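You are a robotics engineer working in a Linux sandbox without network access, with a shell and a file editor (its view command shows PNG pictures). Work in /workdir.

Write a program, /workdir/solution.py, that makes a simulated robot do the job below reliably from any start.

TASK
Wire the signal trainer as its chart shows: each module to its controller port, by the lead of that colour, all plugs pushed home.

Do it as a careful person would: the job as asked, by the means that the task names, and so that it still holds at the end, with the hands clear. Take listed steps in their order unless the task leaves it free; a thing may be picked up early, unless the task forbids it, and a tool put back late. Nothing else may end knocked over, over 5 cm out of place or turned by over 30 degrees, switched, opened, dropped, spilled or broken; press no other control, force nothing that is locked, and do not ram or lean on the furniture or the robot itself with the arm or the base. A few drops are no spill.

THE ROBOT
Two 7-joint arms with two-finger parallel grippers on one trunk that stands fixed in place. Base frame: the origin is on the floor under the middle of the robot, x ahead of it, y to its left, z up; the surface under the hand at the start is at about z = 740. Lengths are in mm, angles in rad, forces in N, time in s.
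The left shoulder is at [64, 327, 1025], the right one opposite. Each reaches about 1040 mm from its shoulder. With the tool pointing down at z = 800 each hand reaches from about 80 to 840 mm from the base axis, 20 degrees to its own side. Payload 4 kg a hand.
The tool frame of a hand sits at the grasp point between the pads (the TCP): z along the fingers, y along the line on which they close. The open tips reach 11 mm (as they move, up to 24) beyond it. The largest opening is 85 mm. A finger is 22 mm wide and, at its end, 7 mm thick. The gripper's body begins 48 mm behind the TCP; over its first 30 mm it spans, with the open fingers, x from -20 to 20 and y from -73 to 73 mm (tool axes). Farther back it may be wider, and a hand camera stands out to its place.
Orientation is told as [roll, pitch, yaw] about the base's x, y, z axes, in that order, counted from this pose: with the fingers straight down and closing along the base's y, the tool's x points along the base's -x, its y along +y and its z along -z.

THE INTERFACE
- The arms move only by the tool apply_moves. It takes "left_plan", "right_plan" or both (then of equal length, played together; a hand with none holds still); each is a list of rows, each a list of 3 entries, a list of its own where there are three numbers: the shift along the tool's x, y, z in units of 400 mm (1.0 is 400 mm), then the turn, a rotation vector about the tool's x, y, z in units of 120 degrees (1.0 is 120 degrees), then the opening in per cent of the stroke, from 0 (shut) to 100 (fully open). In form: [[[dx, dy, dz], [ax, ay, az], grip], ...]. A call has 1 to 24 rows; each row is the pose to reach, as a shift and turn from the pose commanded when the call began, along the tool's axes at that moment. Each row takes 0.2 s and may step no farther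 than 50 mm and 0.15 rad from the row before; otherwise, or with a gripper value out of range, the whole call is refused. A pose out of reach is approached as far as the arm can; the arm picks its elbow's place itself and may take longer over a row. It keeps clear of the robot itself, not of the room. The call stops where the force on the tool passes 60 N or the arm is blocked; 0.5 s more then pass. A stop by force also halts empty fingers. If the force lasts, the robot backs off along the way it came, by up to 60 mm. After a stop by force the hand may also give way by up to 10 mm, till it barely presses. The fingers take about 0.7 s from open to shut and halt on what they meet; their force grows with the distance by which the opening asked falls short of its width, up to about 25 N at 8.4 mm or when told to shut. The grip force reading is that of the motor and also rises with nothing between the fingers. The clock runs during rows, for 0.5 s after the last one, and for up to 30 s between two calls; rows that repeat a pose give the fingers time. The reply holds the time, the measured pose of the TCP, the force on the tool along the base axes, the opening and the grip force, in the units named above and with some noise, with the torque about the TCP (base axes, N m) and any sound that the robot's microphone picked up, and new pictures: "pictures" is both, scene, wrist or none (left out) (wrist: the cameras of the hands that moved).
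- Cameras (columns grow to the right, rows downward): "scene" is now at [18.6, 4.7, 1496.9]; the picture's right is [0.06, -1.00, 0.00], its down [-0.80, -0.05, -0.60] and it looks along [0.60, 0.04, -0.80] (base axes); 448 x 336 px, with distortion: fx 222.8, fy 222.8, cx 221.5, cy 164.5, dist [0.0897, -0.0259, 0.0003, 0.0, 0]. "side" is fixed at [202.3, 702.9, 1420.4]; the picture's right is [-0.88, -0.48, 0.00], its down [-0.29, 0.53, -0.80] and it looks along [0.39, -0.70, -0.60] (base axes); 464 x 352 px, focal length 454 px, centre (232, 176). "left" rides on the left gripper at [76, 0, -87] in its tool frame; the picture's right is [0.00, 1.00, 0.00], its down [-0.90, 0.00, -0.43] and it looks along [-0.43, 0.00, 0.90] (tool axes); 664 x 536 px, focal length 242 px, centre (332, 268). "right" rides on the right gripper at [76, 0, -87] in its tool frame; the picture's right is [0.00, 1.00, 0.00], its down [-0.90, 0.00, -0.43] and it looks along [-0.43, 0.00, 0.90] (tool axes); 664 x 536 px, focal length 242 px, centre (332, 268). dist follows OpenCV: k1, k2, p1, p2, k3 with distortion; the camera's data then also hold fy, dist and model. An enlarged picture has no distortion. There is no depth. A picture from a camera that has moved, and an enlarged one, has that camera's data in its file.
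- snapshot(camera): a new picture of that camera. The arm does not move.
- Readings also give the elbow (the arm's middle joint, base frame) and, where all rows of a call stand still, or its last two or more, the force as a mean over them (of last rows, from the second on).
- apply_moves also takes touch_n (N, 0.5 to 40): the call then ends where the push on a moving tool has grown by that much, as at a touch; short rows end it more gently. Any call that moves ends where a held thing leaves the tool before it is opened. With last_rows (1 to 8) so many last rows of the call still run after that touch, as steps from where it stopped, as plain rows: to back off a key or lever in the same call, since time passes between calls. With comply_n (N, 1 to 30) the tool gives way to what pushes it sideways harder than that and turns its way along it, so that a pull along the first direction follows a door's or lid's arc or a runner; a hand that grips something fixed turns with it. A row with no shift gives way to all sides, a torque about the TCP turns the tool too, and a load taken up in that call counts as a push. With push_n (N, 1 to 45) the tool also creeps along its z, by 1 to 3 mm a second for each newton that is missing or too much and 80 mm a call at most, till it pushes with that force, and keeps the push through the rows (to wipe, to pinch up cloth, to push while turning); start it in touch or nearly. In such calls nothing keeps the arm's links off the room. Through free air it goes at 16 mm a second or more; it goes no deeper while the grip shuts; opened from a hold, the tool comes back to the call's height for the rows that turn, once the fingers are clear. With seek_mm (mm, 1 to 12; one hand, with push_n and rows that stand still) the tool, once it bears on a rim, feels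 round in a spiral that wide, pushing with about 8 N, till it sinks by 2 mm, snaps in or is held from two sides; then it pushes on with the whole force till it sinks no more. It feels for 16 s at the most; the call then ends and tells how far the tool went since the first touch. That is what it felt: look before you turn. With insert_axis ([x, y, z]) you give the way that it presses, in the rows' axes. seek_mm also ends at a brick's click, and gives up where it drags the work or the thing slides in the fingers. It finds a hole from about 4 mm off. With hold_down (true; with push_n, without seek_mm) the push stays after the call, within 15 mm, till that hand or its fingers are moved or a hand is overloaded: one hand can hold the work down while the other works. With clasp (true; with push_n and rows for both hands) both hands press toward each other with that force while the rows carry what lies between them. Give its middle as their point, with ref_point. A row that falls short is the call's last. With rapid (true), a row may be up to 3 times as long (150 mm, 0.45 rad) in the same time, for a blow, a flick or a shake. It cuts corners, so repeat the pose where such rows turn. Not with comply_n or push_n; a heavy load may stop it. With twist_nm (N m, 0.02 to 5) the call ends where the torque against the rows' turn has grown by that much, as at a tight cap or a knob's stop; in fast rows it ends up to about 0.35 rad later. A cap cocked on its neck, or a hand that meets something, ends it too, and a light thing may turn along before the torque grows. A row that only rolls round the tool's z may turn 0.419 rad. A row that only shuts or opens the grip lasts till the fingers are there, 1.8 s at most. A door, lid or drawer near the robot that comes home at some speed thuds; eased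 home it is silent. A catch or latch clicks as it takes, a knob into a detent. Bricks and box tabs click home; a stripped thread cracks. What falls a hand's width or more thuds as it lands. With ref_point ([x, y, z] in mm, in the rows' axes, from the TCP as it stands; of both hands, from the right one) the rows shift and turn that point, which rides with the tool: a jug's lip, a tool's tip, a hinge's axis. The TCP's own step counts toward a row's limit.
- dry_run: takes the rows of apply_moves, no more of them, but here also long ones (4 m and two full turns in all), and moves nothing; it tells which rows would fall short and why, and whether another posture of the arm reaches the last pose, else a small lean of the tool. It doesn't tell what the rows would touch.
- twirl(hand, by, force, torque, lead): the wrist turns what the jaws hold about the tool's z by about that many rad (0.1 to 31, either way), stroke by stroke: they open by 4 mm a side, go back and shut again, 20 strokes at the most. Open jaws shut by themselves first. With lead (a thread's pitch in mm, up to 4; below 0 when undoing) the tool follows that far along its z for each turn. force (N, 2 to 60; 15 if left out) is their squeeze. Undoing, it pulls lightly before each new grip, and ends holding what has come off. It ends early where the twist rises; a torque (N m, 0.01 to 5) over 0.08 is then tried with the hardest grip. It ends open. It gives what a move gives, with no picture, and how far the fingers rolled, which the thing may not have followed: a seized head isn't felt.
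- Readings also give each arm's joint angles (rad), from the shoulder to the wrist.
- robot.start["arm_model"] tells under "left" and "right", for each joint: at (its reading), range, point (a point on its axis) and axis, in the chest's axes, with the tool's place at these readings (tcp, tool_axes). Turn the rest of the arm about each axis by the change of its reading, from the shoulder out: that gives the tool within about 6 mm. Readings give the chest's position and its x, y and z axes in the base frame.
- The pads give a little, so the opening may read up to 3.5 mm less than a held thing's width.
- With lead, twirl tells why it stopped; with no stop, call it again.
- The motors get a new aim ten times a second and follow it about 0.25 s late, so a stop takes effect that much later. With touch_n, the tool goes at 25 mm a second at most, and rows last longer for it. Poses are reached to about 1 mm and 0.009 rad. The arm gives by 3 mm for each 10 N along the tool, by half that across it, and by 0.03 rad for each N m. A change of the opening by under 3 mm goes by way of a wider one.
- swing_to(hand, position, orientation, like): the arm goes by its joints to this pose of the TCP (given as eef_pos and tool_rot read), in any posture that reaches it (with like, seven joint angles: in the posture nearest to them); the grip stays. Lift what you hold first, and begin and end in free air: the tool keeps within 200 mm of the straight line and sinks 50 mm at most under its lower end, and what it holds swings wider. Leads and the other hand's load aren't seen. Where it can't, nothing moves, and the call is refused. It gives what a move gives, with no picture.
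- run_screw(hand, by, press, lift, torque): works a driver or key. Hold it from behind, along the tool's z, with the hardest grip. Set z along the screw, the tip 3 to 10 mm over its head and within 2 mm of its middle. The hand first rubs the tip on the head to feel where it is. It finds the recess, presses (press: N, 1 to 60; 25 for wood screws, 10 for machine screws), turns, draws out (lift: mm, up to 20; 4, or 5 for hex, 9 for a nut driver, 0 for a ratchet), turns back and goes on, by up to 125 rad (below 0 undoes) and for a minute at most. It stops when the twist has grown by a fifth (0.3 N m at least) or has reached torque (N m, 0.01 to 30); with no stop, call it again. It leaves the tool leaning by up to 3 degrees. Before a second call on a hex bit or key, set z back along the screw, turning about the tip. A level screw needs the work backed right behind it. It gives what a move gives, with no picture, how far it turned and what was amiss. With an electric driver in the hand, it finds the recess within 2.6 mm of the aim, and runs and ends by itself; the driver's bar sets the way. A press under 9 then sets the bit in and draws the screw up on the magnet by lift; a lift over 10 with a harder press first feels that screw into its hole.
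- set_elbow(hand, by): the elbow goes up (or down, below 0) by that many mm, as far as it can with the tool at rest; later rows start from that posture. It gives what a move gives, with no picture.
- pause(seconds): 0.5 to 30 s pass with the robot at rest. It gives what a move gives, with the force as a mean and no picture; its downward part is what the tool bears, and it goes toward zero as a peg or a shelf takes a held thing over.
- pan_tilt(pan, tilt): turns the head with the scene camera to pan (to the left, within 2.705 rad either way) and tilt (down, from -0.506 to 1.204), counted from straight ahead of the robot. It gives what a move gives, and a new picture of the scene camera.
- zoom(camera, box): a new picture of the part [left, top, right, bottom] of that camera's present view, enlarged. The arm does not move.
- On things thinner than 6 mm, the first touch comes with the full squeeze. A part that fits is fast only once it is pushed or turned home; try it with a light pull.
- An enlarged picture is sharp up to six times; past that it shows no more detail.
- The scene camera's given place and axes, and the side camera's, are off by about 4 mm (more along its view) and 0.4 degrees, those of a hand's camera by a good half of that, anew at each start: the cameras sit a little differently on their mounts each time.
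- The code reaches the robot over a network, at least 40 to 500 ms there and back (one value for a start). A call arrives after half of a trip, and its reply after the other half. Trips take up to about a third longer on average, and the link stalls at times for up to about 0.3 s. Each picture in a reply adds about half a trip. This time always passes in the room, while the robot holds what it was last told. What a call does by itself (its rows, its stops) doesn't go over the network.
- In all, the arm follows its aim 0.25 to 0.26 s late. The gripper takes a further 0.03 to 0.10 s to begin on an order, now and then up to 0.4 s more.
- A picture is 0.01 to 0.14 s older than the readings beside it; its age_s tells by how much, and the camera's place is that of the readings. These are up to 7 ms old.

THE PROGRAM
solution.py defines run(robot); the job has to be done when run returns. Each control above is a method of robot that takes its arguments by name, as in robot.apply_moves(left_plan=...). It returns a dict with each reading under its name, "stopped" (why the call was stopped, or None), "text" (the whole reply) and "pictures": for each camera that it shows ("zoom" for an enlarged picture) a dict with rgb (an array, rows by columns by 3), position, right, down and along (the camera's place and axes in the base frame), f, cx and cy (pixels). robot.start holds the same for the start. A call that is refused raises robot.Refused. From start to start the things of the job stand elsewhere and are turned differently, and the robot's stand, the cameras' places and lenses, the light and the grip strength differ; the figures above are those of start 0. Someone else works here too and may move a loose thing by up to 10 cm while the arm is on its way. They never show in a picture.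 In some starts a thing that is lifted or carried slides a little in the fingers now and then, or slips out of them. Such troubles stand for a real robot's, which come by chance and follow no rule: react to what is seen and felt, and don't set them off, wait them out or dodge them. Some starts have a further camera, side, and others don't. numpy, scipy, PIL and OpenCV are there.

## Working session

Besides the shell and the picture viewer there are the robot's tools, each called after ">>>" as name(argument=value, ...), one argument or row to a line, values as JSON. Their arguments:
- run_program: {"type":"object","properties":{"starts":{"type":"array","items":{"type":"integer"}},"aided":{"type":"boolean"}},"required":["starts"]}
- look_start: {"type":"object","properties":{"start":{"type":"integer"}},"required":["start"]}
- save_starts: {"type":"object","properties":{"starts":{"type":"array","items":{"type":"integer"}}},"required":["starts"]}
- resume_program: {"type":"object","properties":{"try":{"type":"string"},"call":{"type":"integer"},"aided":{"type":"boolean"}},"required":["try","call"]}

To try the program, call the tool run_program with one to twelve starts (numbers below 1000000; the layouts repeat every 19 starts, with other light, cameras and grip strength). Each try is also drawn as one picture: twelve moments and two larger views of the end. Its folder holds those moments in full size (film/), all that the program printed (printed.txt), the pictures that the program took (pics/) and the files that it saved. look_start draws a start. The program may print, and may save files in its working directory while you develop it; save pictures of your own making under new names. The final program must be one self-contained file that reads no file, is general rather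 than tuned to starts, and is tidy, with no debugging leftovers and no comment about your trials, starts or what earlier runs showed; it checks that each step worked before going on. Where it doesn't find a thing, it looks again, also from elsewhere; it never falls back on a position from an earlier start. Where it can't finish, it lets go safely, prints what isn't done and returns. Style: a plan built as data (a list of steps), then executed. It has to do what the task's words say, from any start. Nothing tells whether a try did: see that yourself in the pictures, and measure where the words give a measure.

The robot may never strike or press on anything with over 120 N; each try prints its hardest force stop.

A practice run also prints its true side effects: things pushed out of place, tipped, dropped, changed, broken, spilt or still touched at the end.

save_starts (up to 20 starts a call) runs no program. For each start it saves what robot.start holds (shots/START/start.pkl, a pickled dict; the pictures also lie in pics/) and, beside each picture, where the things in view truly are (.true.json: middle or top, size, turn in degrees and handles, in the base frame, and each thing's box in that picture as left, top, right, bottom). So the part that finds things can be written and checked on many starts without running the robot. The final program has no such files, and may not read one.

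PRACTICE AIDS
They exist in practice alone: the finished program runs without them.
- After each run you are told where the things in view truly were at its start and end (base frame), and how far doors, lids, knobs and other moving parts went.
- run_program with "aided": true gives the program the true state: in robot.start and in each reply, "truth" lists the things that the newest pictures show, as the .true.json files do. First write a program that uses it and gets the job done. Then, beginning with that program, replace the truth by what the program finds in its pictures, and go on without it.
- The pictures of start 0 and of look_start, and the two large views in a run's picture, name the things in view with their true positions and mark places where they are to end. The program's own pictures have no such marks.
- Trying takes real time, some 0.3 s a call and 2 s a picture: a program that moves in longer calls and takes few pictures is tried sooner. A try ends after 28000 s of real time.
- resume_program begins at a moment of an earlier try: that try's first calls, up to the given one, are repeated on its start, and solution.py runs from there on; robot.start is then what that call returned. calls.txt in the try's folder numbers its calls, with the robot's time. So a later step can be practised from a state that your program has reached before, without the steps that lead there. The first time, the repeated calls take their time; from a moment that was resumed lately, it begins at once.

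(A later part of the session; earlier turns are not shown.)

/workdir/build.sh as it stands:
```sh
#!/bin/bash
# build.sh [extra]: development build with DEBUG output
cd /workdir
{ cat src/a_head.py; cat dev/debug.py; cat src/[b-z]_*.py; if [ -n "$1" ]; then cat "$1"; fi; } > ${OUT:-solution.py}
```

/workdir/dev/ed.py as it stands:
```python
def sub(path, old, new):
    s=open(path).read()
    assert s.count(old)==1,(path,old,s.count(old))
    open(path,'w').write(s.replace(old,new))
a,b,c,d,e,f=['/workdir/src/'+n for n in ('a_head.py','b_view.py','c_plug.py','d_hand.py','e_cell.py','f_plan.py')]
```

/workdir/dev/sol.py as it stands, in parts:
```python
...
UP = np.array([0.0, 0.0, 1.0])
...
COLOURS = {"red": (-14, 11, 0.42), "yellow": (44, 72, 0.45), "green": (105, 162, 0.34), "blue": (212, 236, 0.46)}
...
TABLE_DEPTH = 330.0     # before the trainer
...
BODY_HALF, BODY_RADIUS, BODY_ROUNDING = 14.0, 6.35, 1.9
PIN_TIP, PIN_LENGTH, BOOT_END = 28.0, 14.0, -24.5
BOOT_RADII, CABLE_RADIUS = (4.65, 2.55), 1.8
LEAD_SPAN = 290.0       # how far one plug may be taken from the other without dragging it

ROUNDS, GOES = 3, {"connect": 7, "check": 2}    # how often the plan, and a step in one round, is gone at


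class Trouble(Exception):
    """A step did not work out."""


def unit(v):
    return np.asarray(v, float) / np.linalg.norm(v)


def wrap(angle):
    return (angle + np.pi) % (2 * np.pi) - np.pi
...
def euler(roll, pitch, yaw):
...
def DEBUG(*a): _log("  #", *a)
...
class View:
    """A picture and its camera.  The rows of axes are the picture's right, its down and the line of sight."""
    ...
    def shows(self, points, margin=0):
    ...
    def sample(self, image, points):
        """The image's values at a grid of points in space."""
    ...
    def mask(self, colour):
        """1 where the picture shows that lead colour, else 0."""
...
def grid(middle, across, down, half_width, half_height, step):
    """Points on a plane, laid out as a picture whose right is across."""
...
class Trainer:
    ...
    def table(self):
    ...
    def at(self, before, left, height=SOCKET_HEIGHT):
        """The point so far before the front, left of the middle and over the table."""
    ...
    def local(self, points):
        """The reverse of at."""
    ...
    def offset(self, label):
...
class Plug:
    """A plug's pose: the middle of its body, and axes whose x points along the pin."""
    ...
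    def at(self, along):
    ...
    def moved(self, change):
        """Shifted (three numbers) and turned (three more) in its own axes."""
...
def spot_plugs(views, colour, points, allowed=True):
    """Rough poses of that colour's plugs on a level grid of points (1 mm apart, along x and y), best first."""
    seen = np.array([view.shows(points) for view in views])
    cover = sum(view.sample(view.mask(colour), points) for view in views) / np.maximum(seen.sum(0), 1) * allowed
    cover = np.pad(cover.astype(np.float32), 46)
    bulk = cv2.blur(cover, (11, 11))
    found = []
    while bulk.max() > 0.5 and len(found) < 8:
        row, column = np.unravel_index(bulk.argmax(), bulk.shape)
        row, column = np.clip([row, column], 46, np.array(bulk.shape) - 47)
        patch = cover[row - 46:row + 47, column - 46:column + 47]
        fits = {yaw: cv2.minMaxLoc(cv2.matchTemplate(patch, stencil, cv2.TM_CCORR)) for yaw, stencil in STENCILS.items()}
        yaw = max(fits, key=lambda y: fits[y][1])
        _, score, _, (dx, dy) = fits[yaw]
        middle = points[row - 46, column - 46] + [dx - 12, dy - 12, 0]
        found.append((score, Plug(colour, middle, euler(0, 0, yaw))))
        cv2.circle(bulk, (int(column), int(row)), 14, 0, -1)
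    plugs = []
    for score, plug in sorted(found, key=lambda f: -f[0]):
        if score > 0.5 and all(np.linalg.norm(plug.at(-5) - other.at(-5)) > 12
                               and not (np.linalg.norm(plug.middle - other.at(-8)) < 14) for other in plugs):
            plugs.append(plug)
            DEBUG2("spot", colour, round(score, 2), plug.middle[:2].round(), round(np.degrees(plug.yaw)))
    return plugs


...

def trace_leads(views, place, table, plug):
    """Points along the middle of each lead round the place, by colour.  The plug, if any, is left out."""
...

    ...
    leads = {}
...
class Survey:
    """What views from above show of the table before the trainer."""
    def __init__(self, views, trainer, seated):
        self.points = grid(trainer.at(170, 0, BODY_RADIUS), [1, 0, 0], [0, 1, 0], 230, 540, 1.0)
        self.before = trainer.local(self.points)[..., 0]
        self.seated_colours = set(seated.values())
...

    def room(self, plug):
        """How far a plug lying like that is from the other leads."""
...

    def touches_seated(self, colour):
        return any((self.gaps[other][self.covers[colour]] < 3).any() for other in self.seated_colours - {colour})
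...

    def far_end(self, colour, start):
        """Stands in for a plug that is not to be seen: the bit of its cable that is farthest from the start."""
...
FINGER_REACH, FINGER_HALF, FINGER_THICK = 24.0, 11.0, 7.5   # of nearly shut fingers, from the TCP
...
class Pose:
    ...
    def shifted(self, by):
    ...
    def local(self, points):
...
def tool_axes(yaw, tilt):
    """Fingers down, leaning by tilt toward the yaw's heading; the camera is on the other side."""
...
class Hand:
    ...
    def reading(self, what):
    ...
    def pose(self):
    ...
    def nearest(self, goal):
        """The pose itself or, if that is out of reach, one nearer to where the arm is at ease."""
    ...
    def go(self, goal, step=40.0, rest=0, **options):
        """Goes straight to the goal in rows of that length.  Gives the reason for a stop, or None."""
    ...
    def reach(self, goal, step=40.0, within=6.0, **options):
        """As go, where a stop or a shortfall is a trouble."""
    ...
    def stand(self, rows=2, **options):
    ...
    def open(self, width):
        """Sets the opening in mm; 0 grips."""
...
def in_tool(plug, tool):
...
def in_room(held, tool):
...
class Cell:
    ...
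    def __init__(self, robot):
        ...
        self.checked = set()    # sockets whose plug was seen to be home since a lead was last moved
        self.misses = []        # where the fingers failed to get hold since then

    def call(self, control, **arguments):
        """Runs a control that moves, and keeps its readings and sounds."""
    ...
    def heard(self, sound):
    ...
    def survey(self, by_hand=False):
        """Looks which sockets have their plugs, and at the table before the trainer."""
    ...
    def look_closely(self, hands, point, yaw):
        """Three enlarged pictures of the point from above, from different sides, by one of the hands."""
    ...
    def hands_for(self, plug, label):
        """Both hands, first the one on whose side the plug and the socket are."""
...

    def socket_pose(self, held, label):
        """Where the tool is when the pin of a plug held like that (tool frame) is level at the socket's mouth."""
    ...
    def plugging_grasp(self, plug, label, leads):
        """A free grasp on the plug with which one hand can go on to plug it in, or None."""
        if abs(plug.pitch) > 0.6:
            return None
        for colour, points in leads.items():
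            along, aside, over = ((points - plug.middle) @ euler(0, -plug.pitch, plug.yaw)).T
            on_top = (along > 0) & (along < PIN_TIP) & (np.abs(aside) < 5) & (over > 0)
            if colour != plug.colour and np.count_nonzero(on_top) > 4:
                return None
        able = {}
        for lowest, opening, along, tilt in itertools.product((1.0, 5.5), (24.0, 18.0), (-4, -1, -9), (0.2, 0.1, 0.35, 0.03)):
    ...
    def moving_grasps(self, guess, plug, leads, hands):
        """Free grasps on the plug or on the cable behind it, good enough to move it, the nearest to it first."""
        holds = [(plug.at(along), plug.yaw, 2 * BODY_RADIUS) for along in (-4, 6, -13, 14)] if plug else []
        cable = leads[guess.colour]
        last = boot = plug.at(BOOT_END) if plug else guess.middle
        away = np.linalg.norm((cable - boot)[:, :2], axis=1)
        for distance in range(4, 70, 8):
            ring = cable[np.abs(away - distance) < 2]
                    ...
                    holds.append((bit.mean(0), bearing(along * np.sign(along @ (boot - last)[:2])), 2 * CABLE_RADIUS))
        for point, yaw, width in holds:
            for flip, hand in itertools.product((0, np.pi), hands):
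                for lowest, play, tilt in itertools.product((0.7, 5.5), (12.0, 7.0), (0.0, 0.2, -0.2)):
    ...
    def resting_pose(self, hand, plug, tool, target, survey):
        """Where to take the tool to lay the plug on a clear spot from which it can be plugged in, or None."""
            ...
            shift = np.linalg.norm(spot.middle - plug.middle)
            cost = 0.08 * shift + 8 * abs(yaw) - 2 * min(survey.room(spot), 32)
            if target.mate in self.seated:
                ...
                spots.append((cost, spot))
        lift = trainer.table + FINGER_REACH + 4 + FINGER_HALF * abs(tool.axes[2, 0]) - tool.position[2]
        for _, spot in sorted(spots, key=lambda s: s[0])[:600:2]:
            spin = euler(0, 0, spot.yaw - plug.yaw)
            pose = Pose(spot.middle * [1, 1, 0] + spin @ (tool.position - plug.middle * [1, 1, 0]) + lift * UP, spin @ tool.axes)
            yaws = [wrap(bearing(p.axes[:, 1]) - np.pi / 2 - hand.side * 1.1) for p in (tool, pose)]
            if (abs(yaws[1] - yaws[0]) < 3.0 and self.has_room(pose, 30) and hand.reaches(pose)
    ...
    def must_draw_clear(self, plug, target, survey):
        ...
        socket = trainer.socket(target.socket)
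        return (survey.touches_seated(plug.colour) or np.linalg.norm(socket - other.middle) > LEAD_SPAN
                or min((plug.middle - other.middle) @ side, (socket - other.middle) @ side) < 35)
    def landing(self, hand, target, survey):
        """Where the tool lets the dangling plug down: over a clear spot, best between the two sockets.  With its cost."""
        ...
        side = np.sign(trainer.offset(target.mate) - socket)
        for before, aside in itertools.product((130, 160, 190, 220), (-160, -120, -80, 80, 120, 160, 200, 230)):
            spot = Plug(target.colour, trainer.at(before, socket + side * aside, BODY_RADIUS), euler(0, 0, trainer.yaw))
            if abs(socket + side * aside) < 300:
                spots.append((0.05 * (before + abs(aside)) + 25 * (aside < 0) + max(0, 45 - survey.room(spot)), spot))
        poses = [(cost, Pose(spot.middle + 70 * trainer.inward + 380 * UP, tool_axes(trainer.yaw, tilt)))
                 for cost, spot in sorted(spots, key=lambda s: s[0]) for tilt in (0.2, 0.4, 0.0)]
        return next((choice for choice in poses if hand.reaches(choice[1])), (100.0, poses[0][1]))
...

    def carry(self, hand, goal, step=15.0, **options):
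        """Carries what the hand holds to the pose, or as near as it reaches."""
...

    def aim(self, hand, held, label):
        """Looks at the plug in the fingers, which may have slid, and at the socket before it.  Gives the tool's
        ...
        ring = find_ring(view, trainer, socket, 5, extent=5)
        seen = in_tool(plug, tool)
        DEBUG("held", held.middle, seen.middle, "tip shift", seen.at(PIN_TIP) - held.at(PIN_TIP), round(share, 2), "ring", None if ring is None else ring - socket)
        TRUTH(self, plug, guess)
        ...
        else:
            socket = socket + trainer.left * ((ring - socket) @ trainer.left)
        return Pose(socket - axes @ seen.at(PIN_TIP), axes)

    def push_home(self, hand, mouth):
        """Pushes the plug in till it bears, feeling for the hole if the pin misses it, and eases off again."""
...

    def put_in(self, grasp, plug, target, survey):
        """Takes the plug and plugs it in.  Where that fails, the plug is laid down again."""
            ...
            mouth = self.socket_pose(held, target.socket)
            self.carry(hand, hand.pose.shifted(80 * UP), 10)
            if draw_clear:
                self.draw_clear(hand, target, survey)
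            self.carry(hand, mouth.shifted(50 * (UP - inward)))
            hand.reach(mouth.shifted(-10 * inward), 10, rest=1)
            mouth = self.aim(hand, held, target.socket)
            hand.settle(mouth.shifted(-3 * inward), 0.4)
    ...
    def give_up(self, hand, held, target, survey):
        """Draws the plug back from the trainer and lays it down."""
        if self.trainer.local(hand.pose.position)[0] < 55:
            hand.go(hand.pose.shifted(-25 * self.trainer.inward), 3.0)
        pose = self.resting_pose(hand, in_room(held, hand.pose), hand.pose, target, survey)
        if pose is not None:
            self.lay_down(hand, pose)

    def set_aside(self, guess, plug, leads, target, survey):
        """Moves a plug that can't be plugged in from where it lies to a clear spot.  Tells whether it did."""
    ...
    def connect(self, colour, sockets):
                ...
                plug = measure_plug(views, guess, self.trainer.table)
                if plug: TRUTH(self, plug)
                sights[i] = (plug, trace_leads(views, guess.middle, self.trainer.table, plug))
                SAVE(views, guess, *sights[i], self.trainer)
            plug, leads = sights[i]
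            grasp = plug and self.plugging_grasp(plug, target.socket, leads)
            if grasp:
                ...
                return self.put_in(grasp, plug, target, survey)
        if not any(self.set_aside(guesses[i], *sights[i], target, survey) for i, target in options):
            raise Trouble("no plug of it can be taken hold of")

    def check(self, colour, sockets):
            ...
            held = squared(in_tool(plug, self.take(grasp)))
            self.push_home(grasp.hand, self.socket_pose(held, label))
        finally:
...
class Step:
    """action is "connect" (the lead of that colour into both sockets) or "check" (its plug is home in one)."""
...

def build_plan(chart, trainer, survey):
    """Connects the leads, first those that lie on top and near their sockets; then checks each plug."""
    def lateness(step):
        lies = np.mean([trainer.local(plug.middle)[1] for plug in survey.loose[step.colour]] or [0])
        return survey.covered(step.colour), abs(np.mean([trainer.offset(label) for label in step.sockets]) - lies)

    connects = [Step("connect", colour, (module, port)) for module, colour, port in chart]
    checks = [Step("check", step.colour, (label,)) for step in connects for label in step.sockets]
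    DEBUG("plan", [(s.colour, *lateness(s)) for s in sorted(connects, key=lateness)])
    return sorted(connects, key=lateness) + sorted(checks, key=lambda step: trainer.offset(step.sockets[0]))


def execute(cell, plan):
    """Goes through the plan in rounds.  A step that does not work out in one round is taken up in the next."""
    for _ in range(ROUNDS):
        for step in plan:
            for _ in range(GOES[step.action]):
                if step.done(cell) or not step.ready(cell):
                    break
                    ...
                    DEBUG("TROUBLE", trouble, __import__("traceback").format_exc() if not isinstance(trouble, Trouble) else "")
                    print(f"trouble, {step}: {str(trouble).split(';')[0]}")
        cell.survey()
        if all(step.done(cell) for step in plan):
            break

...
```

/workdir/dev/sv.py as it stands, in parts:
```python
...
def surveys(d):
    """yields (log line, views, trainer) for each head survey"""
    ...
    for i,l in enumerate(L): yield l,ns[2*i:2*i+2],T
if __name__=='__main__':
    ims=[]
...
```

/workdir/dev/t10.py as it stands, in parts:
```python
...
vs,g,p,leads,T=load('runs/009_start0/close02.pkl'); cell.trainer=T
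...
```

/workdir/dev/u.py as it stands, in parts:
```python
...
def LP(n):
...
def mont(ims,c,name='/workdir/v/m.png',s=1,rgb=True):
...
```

```bash
cd /workdir && ./py - <<'E'
from ed import *
sub(a,'''LEAD_SPAN = 290.0       # how far one plug may be taken from the other without dragging it

ROUNDS, GOES = 3, {"connect": 7, "check": 2}    # how often the plan, and a step in one round, is gone at


class Trouble(Exception):
    """A step did not work out."""
''','''LEAD_SPAN = 290.0       # how far one plug may be taken from the other without dragging it
HELD_PITCH = 0.035      # by so much the outline of a plug between the pads seems to point up
SNAG = 5.0              # N: a pull that ends a move, well below what draws a plug out

ROUNDS, GOES = 4, {"connect": 7, "check": 2}    # how often the plan, and a step in one round, is gone at


class Trouble(Exception):
    """A step did not work out."""


class Stuck(Trouble):
    """A step can't work out as things lie now."""
''')
# ---- survey
sub(c,'''    seen = np.array([view.shows(points) for view in views])
    cover = sum(view.sample(view.mask(colour), points) for view in views) / np.maximum(seen.sum(0), 1) * allowed
    cover = np.pad(cover.astype(np.float32), 46)
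''','''    seen = np.maximum(sum(view.shows(points) for view in views), 1).astype(np.float32)
    covers = {name: sum(view.sample(view.mask(name), points) for view in views) / seen for name in COLOURS}
    cover = covers.pop(colour)
    hidden = cv2.dilate(sum(covers.values()), np.ones((5, 5))) > 0.4
    bridged = cv2.morphologyEx(cover, cv2.MORPH_CLOSE, cv2.getStructuringElement(cv2.MORPH_ELLIPSE, (15, 15)))
    cover = np.pad(np.where(hidden, bridged, cover) * allowed, 46)
''')
sub(c,'''def trace_leads(views''','''def crossed(plug, leads, rear):
    """Whether another lead passes over the plug, between that place on its axis and the pin's tip."""
    points = np.concatenate([np.zeros((0, 3))] + [leads[colour] for colour in leads if colour != plug.colour])
    along, aside, over = ((points - plug.middle) @ euler(0, -plug.pitch, plug.yaw)).T
    return np.count_nonzero((along > rear) & (along < PIN_TIP) & (np.abs(aside) < 5) & (over > 0)) > 4


def trace_leads(views''')
s=open(c).read()
i=s.index("        self.before = trainer.local(self.points)"); j=s.index("    def room(self")
s=s[:i]+'''        self.before, left = np.moveaxis(trainer.local(self.points), -1, 0)[:2]
        self.seated_colours = set(seated.values())
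        self.covers, self.loose, self.gaps = {}, {}, {}
        for colour in COLOURS:
            sockets = [trainer.offset(label) for label in seated if seated[label] == colour]
            free = self.before > 0
            for socket in sockets:
                free &= (self.before > 25) | (np.abs(left - socket) > 28)
            self.loose[colour] = spot_plugs(views, colour, self.points, free)[:2 - len(sockets)]
            cover = np.max([view.sample(view.mask(colour), self.points) for view in views], axis=0)
            self.covers[colour] = (cover > 0.4) & (self.before > 0) & (self.before < TABLE_DEPTH)
            taken = self.covers[colour].astype(np.uint8)
            if len(sockets) == 2:       # all inside the loop of a connected lead counts as taken
                between = (left > min(sockets) - 30) & (left < max(sockets) + 30) & (self.before < 200)
                loop = cv2.findNonZero(taken * between)
                if loop is not None:
                    cv2.fillConvexPoly(taken, cv2.convexHull(loop), 1)
            self.gaps[colour] = ndimage.distance_transform_edt(taken == 0)

'''+s[j:]
i=s.index("    def touches_seated"); j=s.index("    def far_end")
s=s[:i]+'''    def touching(self, colour):
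        """The other leads that touch this one."""
        return {other for other in COLOURS if other != colour and (self.gaps[other][self.covers[colour]] < 8).any()}

    def lying_on(self, colour):
        """The leads that touch this one, if they cut it into pieces."""
        labels = ndimage.label(ndimage.binary_dilation(self.covers[colour]), np.ones((3, 3)))[0]
        return self.touching(colour) if (np.bincount(labels.ravel())[1:] > 150).sum() > 1 else set()

'''+s[j:]
open(c,'w').write(s)

# ---- cell
sub(e,'''        if abs(plug.pitch) > 0.6:
            return None
        for colour, points in leads.items():
            along, aside, over = ((points - plug.middle) @ euler(0, -plug.pitch, plug.yaw)).T
            on_top = (along > 0) & (along < PIN_TIP) & (np.abs(aside) < 5) & (over > 0)
            if colour != plug.colour and np.count_nonzero(on_top) > 4:
                return None
''','''        if abs(plug.pitch) > 0.6 or crossed(plug, leads, 0):
            return None
''')
sub(e,'''        """Free grasps on the plug or on the cable behind it, good enough to move it, the nearest to it first."""
        holds = [(plug.at(along), plug.yaw, 2 * BODY_RADIUS) for along in (-4, 6, -13, 14)] if plug else []
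        cable = leads[guess.colour]
''','''        """Free grasps on the plug or on the cable behind it, good enough to move it.  A plug under another lead
        is best drawn out by its cable."""
        holds, cable = [], leads[guess.colour]
''')
sub(e,"for distance in range(4, 70, 8):","for distance in range(4, 125, 8):")
sub(e,'''        for point, yaw, width in holds:
''','''        if plug:
            on_plug = [(plug.at(along), plug.yaw, 2 * BODY_RADIUS) for along in (-4, 6, -13, 14)]
            holds = holds + on_plug[:1] if crossed(plug, leads, BOOT_END) else on_plug + holds
        for point, yaw, width in holds:
''')
sub(e,"cost = 0.08 * shift + 8 * abs(yaw) - 2 * min(survey.room(spot), 32)","cost = 0.08 * shift + 8 * abs(yaw) - 2 * min(survey.room(spot), 45)")
sub(e,'''        lift = trainer.table + FINGER_REACH + 4 + FINGER_HALF * abs(tool.axes[2, 0]) - tool.position[2]
''','')
sub(e,'''            pose = Pose(spot.middle * [1, 1, 0] + spin @ (tool.position - plug.middle * [1, 1, 0]) + lift * UP, spin @ tool.axes)
''','''            pose = self.lowered(Pose(spot.middle + spin @ (tool.position - plug.middle), spin @ tool.axes))
''')
sub(e,'''    def socket_pose(self''','''    def lowered(self, tool):
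        """The tool with its fingertips just over the table."""
        height = self.trainer.table + FINGER_REACH + 4 + FINGER_HALF * abs(tool.axes[2, 0])
        return tool.shifted((height - tool.position[2]) * UP)

    def socket_pose(self''')
sub(e,"return (survey.touches_seated(plug.colour) or np.linalg.norm(socket - other.middle) > LEAD_SPAN",
"return (bool(survey.touching(plug.colour) & survey.seated_colours)\n                or np.linalg.norm(socket - other.middle) > LEAD_SPAN")
sub(e,'''        for before, aside in itertools.product((130, 160, 190, 220), (-160, -120, -80, 80, 120, 160, 200, 230)):
            spot = Plug(target.colour, trainer.at(before, socket + side * aside, BODY_RADIUS), euler(0, 0, trainer.yaw))
            if abs(socket + side * aside) < 300:
                spots.append((0.05 * (before + abs(aside)) + 25 * (aside < 0) + max(0, 45 - survey.room(spot)), spot))
        poses = [(cost, Pose(spot.middle + 70 * trainer.inward + 380 * UP, tool_axes(trainer.yaw, tilt)))
''','''        for before, aside in itertools.product((115, 140, 165, 190), (-190, -160, -130, 90, 130, 160, 190, 220)):
            left = socket + side * aside
            spot = Plug(target.colour, trainer.at(before, left, BODY_RADIUS), euler(0, 0, trainer.yaw + np.sign(left - socket)))
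            cost = 0.1 * np.hypot(before - 160, abs(aside) - 160) + 25 * (aside < 0) + 10 * (aside == 90) + 10 * (before < 140)
            if abs(left) < 320:
                spots.append((cost + max(0, 55 - survey.room(spot)), spot))
        poses = [(cost, Pose(spot.middle + 42 * trainer.inward + 380 * UP, tool_axes(trainer.yaw, tilt)))
''')
s=open(e).read()
i=s.index("    def carry(self"); j=s.index("    def aim(self")
s=s[:i]+'''    def carry(self, hand, goal):
        """Carries what the hand holds to the pose, or as near as it reaches, and stops where the lead is caught."""
        self.checked.clear()
        if np.linalg.norm(hand.force) > SNAG:
            raise Trouble("the lead is caught")
        hand.reach(hand.nearest(goal), 15, within=80, touch_n=SNAG)
        if hand.reading("width") < 1.0:
            raise Trouble("the lead has slipped out of the fingers")

    def lift(self, hand):
        hand.go(hand.pose.shifted(6 * UP), 3.0)
        self.carry(hand, self.lowered(hand.pose).shifted(75 * UP))

    def lay_down(self, hand, pose):
        """Lays what the hand holds down at the pose or, failing that, right under the hand."""
        try:
            if pose is not None:
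                self.lift(hand)
                self.carry(hand, pose.shifted(75 * UP))
        finally:
            hand.go(self.lowered(hand.pose), 3.0, touch_n=3)

    def let_go(self, hand):
        """Opens and goes up, away from the trainer.  Gives way to a cable that hangs on the hand."""
        if hand.parked:
            return
        hand.open(max(hand.reading("width") + 11 * (hand.grip == 0), 18))
        hand.go(hand.pose.shifted(-6 * hand.pose.axes[:, 2]), 3.0)
        hand.go(hand.pose.shifted(-30 * hand.pose.axes[:, 2]), 10, touch_n=SNAG)
        for _ in range(5):
            before, left, height = self.trainer.local(hand.pose.position)
            clear = Pose(self.trainer.at(max(before, 60), left, max(height, 190)), hand.pose.axes)
            if not hand.go(hand.nearest(clear), 15, touch_n=SNAG):
                break
            DEBUG("hooked", hand.force)
            hand.go(hand.pose.shifted(30 * unit(hand.force - UP)), 5, touch_n=SNAG)

    def draw_clear(self, hand, target, survey):
        """Lifts the whole lead off the table, out of the others, and lays its far end down near the socket."""
        trainer, over = self.trainer, self.landing(hand, target, survey)[1]
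        DEBUG("landing", trainer.local(over.position) + [42, 0, 0])
        left = np.clip(trainer.local(hand.pose.position)[1], -240, 240)
        for goal in (Pose(trainer.at(100, left, 430), over.axes), over.shifted(40 * UP), over.shifted(-70 * UP),
                     over.shifted(-220 * UP - 80 * trainer.inward)):
            self.carry(hand, goal)

'''+s[j:]
i=s.index("    def push_home(self"); j=s.index("    def put_in(self")
s=s[:i]+'''    def ease(self, hand):
        """Gives way till the tool barely presses."""
        for _ in range(5):
            if np.linalg.norm(hand.force) > 4.5:
                hand.go(hand.pose.shifted(hand.force / 6), 1.0, rest=2)

    def push_home(self, hand, mouth, regrips=2):
        """Pushes the plug in till it has snapped and bears, and eases off again.  Feels for the hole if the pin
        misses it.  A plug that jams half way in is let go, so that the socket lines it up, and gripped anew."""
        inward = self.trainer.inward
        self.sounds.clear()
        sought = False
        for _ in range(24):
            depth, push = (hand.pose.position - mouth.position) @ inward, -hand.force @ inward
            DEBUG("pushed", hand.pose.position - mouth.position, hand.force, self.sounds)
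            if push > 9 and depth < 5 and not sought:
                hand.stand(3, push_n=15, seek_mm=6, insert_axis=(hand.pose.axes.T @ inward).tolist())
                DEBUG("sought", hand.pose.position - mouth.position, hand.force, self.sounds)
                sought = True
            elif push < (12.5 if self.heard("snap") else 19):
                more = 5.5 - min(depth, 0) if depth < 1 else np.clip(PIN_LENGTH - depth + (15 - push) / 4, 1.3, 6)
                if depth > PIN_LENGTH + 12 or hand.go(hand.pose.shifted(more * inward + (hand.force + push * inward) / 8), 1.0, rest=2):
                    break
            elif regrips and depth > 5 and not self.heard("snap"):
                self.ease(hand)
                hand.open(2 * BODY_RADIUS + 7)
                hand.open(0)
                regrips -= 1
                DEBUG("regripped", hand.reading("width"))
            else:
                break
        self.ease(hand)
        DEBUG("eased", hand.pose.position - mouth.position, hand.force, self.sounds)

'''+s[j:]
open(e,'w').write(s)
sub(e,'''        seen = in_tool(plug, tool)
''','''        plug = plug.moved(np.array([0, 0, 0, 0, HELD_PITCH, 0]))
        seen = in_tool(plug, tool)
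''')
sub(e,'''            socket = socket + trainer.left * ((ring - socket) @ trainer.left)
''','''            socket = ring
''')
sub(e,"            self.carry(hand, hand.pose.shifted(80 * UP), 10)\n","            self.lift(hand)\n")
sub(e,"            hand.reach(mouth.shifted(-10 * inward), 10, rest=1)\n","            hand.reach(mouth.shifted(-10 * inward), 5, rest=1, touch_n=SNAG)\n")
sub(e,'''        pose = self.resting_pose(hand, in_room(held, hand.pose), hand.pose, target, survey)
        if pose is not None:
            self.lay_down(hand, pose)
''','''        self.lay_down(hand, self.resting_pose(hand, in_room(held, hand.pose), hand.pose, target, survey))
''')
sub(e,'''        if self.trainer.local(hand.pose.position)[0] < 55:
            hand.go(hand.pose.shifted(-25 * self.trainer.inward), 3.0)
''','''        before = self.trainer.local(hand.pose.position)[0]
        if before < 70:
            hand.go(hand.pose.shifted((before - 70) * self.trainer.inward), 2.0)
''')
sub(e,"self.push_home(grasp.hand, self.socket_pose(held, label))","self.push_home(grasp.hand, self.socket_pose(held, label), regrips=0)")
sub(e,'''        if not any(self.set_aside(guesses[i], *sights[i], target, survey) for i, target in options):
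            raise Trouble("no plug of it can be taken hold of")
''','''        if not any(plug for plug, _ in sights.values()) and not self.unseen:
            self.unseen = True
            raise Trouble("no plug of it is where it was seen")
        self.unseen = False
        if any(self.set_aside(guesses[i], *sights[i], target, survey) for i, target in options):
            return
        for i, target in dict(options[::-1]).items():
            (plug, near), behind = sights[i], (sights[i][0] or guesses[i]).at(-90)
            views = self.look_closely(self.hands_for(guesses[i], target.socket), behind, guesses[i].yaw)
            far = trace_leads(views, behind, self.trainer.table, plug)
            if self.set_aside(guesses[i], plug, {name: np.vstack([near[name], far[name]]) for name in far}, target, survey):
                return
        raise Stuck("no plug of it can be taken hold of")
''')
sub(e,'''        self.misses = []        # where the fingers failed to get hold since then
''','''        self.misses = []        # where the fingers failed to get hold since then
        self.unseen = False     # whether the last close looks found no plug
''')
s=open(f).read()
i=s.index("def build_plan"); j=s.index("def execute")
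s=s[:i]+'''def build_plan(chart, trainer, survey):
    """Connects the leads, first those that lie on top and near their sockets; then checks each plug."""
    def distance(step):
        lies = np.mean([trainer.local(plug.middle)[1] for plug in survey.loose[step.colour]] or [0])
        return abs(np.mean([trainer.offset(label) for label in step.sockets]) - lies)

    waiting = sorted((Step("connect", colour, (module, port)) for module, colour, port in chart), key=distance)
    connects = []
    while waiting:
        on_top = [step for step in waiting if not survey.lying_on(step.colour) & {other.colour for other in waiting}]
        connects.append((on_top or waiting)[0])
        waiting.remove(connects[-1])
    checks = [Step("check", step.colour, (label,)) for step in connects for label in step.sockets]
    DEBUG("plan", [(s.colour, round(distance(s)), survey.lying_on(s.colour)) for s in connects])
    return connects + sorted(checks, key=lambda step: trainer.offset(step.sockets[0]))


'''+s[j:]
open(f,'w').write(s)
sub(f,'''                    print(f"trouble, {step}: {str(trouble).split(';')[0]}")
''','''                    print(f"trouble, {step}: {str(trouble).split(';')[0]}")
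                    if isinstance(trouble, Stuck):
                        break
''')
E
OUT=dev/sol.py ./build.sh; cat dev/t10.py; cat > dev/t13.py <<'E'
from sv import *
from multiprocessing import Pool
def one(d):
    out=[]
    for l,ns,T in surveys(d):
        vs=[S.View(LP(n)) for n in ns]; old=eval(l[l.index('{'):l.index('}')+1]); seated={}
        for m,c,p in [('BUTTON','green','IN B'),('SENSOR','yellow','IN A'),('VALVE','blue','OUT A'),('LAMP','red','OUT B')]:
            for lab in (m,p):
                body=S.grid(T.at(14,T.offset(lab)),T.inward,T.left,8,4,1.)
                if max(v.sample(v.mask(c),body).mean() for v in vs)>.4: seated[lab]=c
        sv=S.Survey(vs,T,seated)
        new={c:[(*T.local(p.middle)[:2].round().astype(int).tolist(),round(np.degrees(p.yaw))) for p in v] for c,v in sv.loose.items() if v}
        for c in S.COLOURS:
            a,b=old.get(c,[]),new.get(c,[])
            if len(a)!=len(b) or any(min(np.hypot(p[0]-q[0],p[1]-q[1])+abs((p[2]-q[2]+180)%360-180)/4 for q in b)>14 for p in a) or len(b)+list(seated.values()).count(c)!=2:
                out.append((ns[0],c,a,b,len(seated)))
        if not seated and not out: out.append((d,{c:sv.lying_on(c) for c in S.COLOURS if sv.lying_on(c)}))
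    return out
if __name__=='__main__':
    with Pool(2) as P:
        for o in P.imap(one,sys.argv[1:]):
            for x in o: print(x)
E
time ./py dev/t13.py runs/010_*
```

```text
from close import *
import time
class Rb: pass
r=Rb(); r.start=pickle.load(open('/workdir/shots/0/start.pkl','rb')); cell=S.Cell(r)
vs,g,p,leads,T=load('runs/009_start0/close02.pkl'); cell.trainer=T
ns=[n for n in sorted(glob.glob('runs/009_start0/pics/*_zoom.json')) if json.load(open(n))['position'][2]>1400]
views=[S.View(LP(n[:-5])) for n in ns[6:8]]
sv=S.Survey(views,T,{})
chart=[('BUTTON','green','IN B'),('SENSOR','yellow','IN A'),('VALVE','blue','OUT A'),('LAMP','red','OUT B')]
print([str(s) for s in S.build_plan(chart,T,sv)])
for m,c,q in chart:
    t0=time.time()
    for gs in sv.loose[c]:
        for t in (S.Target(c,m,q),S.Target(c,q,m)):
            gr=cell.plugging_grasp(gs,t.socket,{})
            print(c,T.local(gs.middle).round(),t.socket,round(cell.effort(gs,t,sv)),cell.must_draw_clear(gs,t,sv),gr and (gr.hand.name,T.local(cell.landing(gr.hand,t,sv)[1].position).round()))
    print(time.time()-t0)
cell.seated={'IN B':'green'}
t0=time.time()
for gr in S.itertools.islice(cell.moving_grasps(g,p,leads,cell.hands),3):
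    print(gr.hand.name,gr.width,cell.resting_pose(gr.hand,p,gr.pose,S.Target('green','BUTTON','IN B'),sv))
print(time.time()-t0, sv.far_end('green',T.socket('IN B')))
('runs/010_start10', {})
('runs/010_start11', {'yellow': {'red'}})
('runs/010_start12', {})
('runs/010_start13', {'green': {'red'}})
('runs/010_start13/pics/417_zoom', 'blue', [(12, -29, 6)], [(104, -176, -48)], 5)
('runs/010_start15', {'red': {'yellow'}, 'yellow': {'red'}})
('runs/010_start2', {'red': {'yellow'}, 'green': {'blue'}})
('runs/010_start3', {'red': {'yellow'}, 'yellow': {'red'}})
('runs/010_start4', {'red': {'green'}})
('runs/010_start6', {})
('runs/010_start7', {'yellow': {'red', 'green'}, 'green': {'red', 'yellow'}})
('runs/010_start8', {'red': {'green'}})
('runs/010_start9/pics/056_zoom', 'red', [(147, -104, 12), (173, -17, 18)], [(160, -115, 12), (185, -27, 18)], 0)
('runs/010_start9/pics/056_zoom', 'yellow', [(90, -240, 6), (105, -152, 6)], [(102, -251, 6), (116, -162, 6)], 0)
('runs/010_start9/pics/056_zoom', 'green', [(139, 135, 24), (101, 53, 24)], [(152, 124, 24), (113, 43, 24)], 0)
('runs/010_start9/pics/056_zoom', 'blue', [(144, 271, 36), (93, 197, 36)], [(156, 260, 36), (106, 186, 36)], 0)
('runs/010_start9/pics/058_zoom', 'red', [(147, -104, 12), (173, -17, 18)], [(159, -115, 12), (185, -27, 18)], 0)
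('runs/010_start9/pics/058_zoom', 'yellow', [(90, -240, 6), (105, -152, 6)], [(102, -251, 6), (116, -162, 6)], 0)
('runs/010_start9/pics/058_zoom', 'green', [(101, 53, 24), (139, 135, 24)], [(113, 43, 24), (151, 124, 24)], 0)
('runs/010_start9/pics/058_zoom', 'blue', [(143, 271, 36), (93, 197, 36)], [(156, 260, 36), (106, 186, 36)], 0)
('runs/010_start9/pics/107_zoom', 'red', [(147, -104, 12), (176, -19, 12)], [(159, -115, 12), (189, -30, 12)], 0)
('runs/010_start9/pics/107_zoom', 'yellow', [(90, -240, 6), (105, -152, 6)], [(102, -251, 6), (116, -162, 6)], 0)
('runs/010_start9/pics/107_zoom', 'green', [(138, 143, 48)], [(151, 132, 48), (12, 26, 0)], 0)
('runs/010_start9/pics/107_zoom', 'blue', [(144, 271, 36), (93, 197, 36)], [(156, 260, 36), (106, 186, 36)], 0)
('runs/010_start9/pics/152_zoom', 'red', [(147, -104, 12), (173, -17, 18)], [(160, -115, 12), (185, -27, 18)], 0)
('runs/010_start9/pics/152_zoom', 'yellow', [(90, -240, 6), (105, -152, 6)], [(102, -251, 6), (116, -162, 6)], 0)
('runs/010_start9/pics/152_zoom', 'green', [], [(12, 26, -6), (13, 274, 6)], 0)
('runs/010_start9/pics/152_zoom', 'blue', [(144, 271, 36), (91, 197, 30)], [(156, 260, 36), (103, 186, 30)], 0)
('runs/010_start9/pics/198_zoom', 'red', [(170, -12, 72)], [(180, -22, 66), (13, -196, 0)], 0)
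('runs/010_start9/pics/198_zoom', 'yellow', [(90, -240, 6), (105, -152, 6)], [(103, -251, 6), (116, -162, 6)], 0)
('runs/010_start9/pics/198_zoom', 'green', [], [(12, 26, -6), (12, 275, 6)], 0)
('runs/010_start9/pics/198_zoom', 'blue', [(144, 271, 36), (91, 197, 30)], [(156, 260, 36), (103, 186, 30)], 0)
('runs/010_start9/pics/239_zoom', 'red', [], [(13, -95, 0), (13, -196, 0)], 0)
('runs/010_start9/pics/239_zoom', 'yellow', [(90, -240, 6), (105, -152, 6)], [(102, -251, 6), (116, -162, 6)], 0)
('runs/010_start9/pics/239_zoom', 'green', [], [(12, 26, -6), (12, 275, 6)], 0)
('runs/010_start9/pics/239_zoom', 'blue', [(144, 271, 36), (91, 197, 30)], [(156, 260, 36), (103, 186, 30)], 0)
('runs/010_start9/pics/290_zoom', 'red', [], [(13, -196, 0), (13, -95, 0)], 0)
('runs/010_start9/pics/290_zoom', 'yellow', [(129, 23, -48)], [(141, 12, -48), (12, 181, 0)], 0)
('runs/010_start9/pics/290_zoom', 'green', [], [(12, 26, -6), (12, 274, 6)], 0)
('runs/010_start9/pics/290_zoom', 'blue', [(144, 271, 36), (93, 198, 36)], [(156, 260, 36), (105, 187, 36)], 0)
('runs/010_start9/pics/331_zoom', 'red', [], [(13, -196, 0), (13, -95, 0)], 0)
('runs/010_start9/pics/331_zoom', 'yellow', [], [(12, 80, 0), (12, 181, 0)], 0)
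('runs/010_start9/pics/331_zoom', 'green', [], [(12, 28, 0), (12, 274, 6)], 0)
('runs/010_start9/pics/331_zoom', 'blue', [(144, 271, 36), (90, 199, 24)], [(156, 260, 36), (103, 188, 24)], 0)
('runs/010_start9/pics/375_zoom', 'red', [], [(13, -95, 0), (13, -196, 0)], 0)
('runs/010_start9/pics/375_zoom', 'yellow', [], [(12, 80, 0), (12, 180, 0)], 0)
('runs/010_start9/pics/375_zoom', 'green', [], [(12, 26, -6), (12, 274, 6)], 0)
('runs/010_start9/pics/375_zoom', 'blue', [(178, -195, -72)], [(191, -206, -72), (13, -41, 0)], 0)
('runs/010_start9/pics/480_zoom', 'red', [], [(13, -95, 0), (13, -196, 0)], 0)
('runs/010_start9/pics/480_zoom', 'yellow', [], [(12, 81, 0), (12, 180, 0)], 0)
('runs/010_start9/pics/480_zoom', 'green', [], [(12, 26, -6), (12, 274, 6)], 0)
('runs/010_start9/pics/480_zoom', 'blue', [], [(13, -41, 6), (13, -290, -6)], 0)
real	5m11.399s
user	8m57.344s
sys	0m51.359s
```

```bash
cd /workdir && ./py - <<'E'
from sv import *
ims=[]
for d in ('runs/010_start7','runs/010_start11','runs/010_start3'):
    l,ns,T=next(surveys(d)); vs=[S.View(LP(n)) for n in ns]; sv=S.Survey(vs,T,{})
    im=np.max([v.sample(v.rgb,sv.points) for v in vs],0)//2
    for c,k in dict(red=(255,0,0),yellow=(255,255,0),green=(0,255,0),blue=(0,90,255)).items(): im[sv.covers[c]]=k
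    ims.append(np.ascontiguousarray(im.transpose(1,0,2)[::-1,::-1]))
mont(ims,1,s=.9)
E
```

```text
(no output)
```

View /workdir/v/m.png

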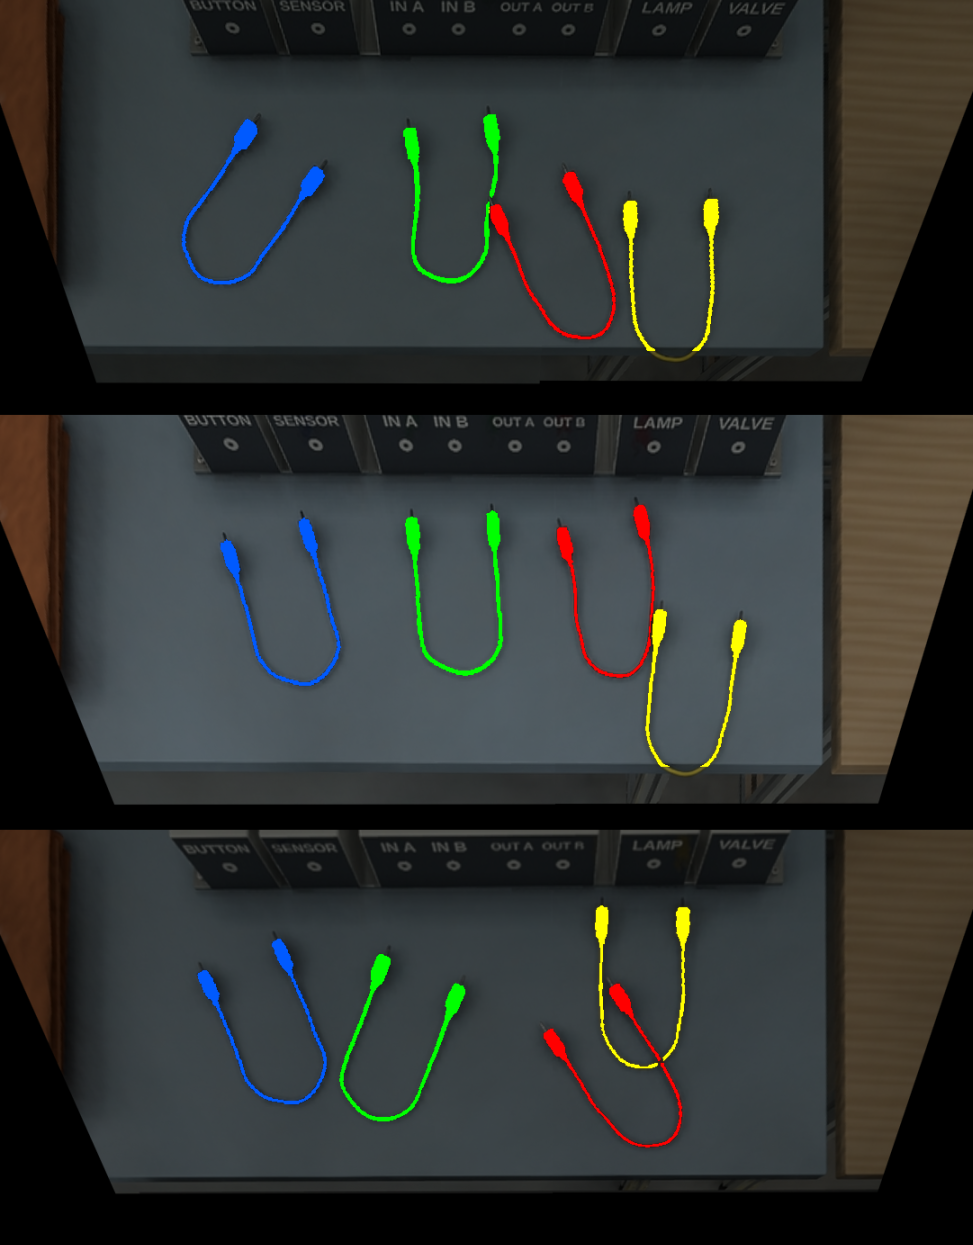

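```bash
cd /workdir && ./build.sh && ./py dev/t10.py 2>&1 | tail -32; rm -f log.txt; python3 -m pyflakes solution.py 2>&1 | head
```

```text
green [ 54. -80.   6.] BUTTON 63 True ('left', array([148., 110., 386.]))
green [ 54. -80.   6.] IN B 20 True ('left', array([123., 252., 386.]))
green [110.  -1.   6.] BUTTON 61 True ('left', array([148., 110., 386.]))
green [110.  -1.   6.] IN B 20 True ('left', array([123., 252., 386.]))
0.2131638526916504
yellow [  86. -303.    6.] SENSOR 53 True ('left', array([123., 310., 386.]))
yellow [  86. -303.    6.] IN A 85 True ('right', array([148., -76., 386.]))
yellow [ 101. -214.    6.] SENSOR 50 True ('left', array([123., 310., 386.]))
yellow [ 101. -214.    6.] IN A 20 True ('left', array([123., 244., 386.]))
1.2676873207092285
blue [121.  83.   6.] VALVE 60 True ('right', array([123., -80., 386.]))
blue [121.  83.   6.] OUT A 41 True ('left', array([123., 128., 386.]))
blue [135. 172.   6.] VALVE 63 True ('right', array([123., -80., 386.]))
blue [135. 172.   6.] OUT A 43 True ('left', array([123., 128., 386.]))
0.3445765972137451
red [ 77. -38.   6.] LAMP 53 True ('right', array([ 98., -50., 386.]))
red [ 77. -38.   6.] OUT B 3 False ('right', array([ 148., -274.,  386.]))
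red [  87. -128.    6.] LAMP 3 False ('right', array([ 98., -50., 386.]))
red [  87. -128.    6.] OUT B 51 True ('right', array([ 148., -274.,  386.]))
0.2519524097442627
left 3.6 Pose(position=array([541.17, 289.12, 769.74]), axes=array([[-0.43, -0.9 ,  0.09],
       [-0.88,  0.43,  0.18],
       [-0.2 ,  0.  , -0.98]]))
right 3.6 Pose(position=array([491.17, 289.08, 769.74]), axes=array([[-0.43, -0.9 ,  0.09],
       [-0.88,  0.43,  0.18],
       [-0.2 ,  0.  , -0.98]]))
left 3.6 Pose(position=array([526.56, 312.27, 769.74]), axes=array([[ 0.91, -0.37,  0.18],
       [-0.36, -0.93, -0.07],
       [ 0.2 ,  0.  , -0.98]]))
1.1193547248840332 [Plug(colour='green', middle=array([419.89, -31.01, 745.9 ]), axes=array([[-0.86,  0.5 ,  0.  ],
       [-0.5 , -0.86, -0.  ],
       [-0.  ,  0.  ,  1.  ]]))]
python3.13: No module named pyflakes
```

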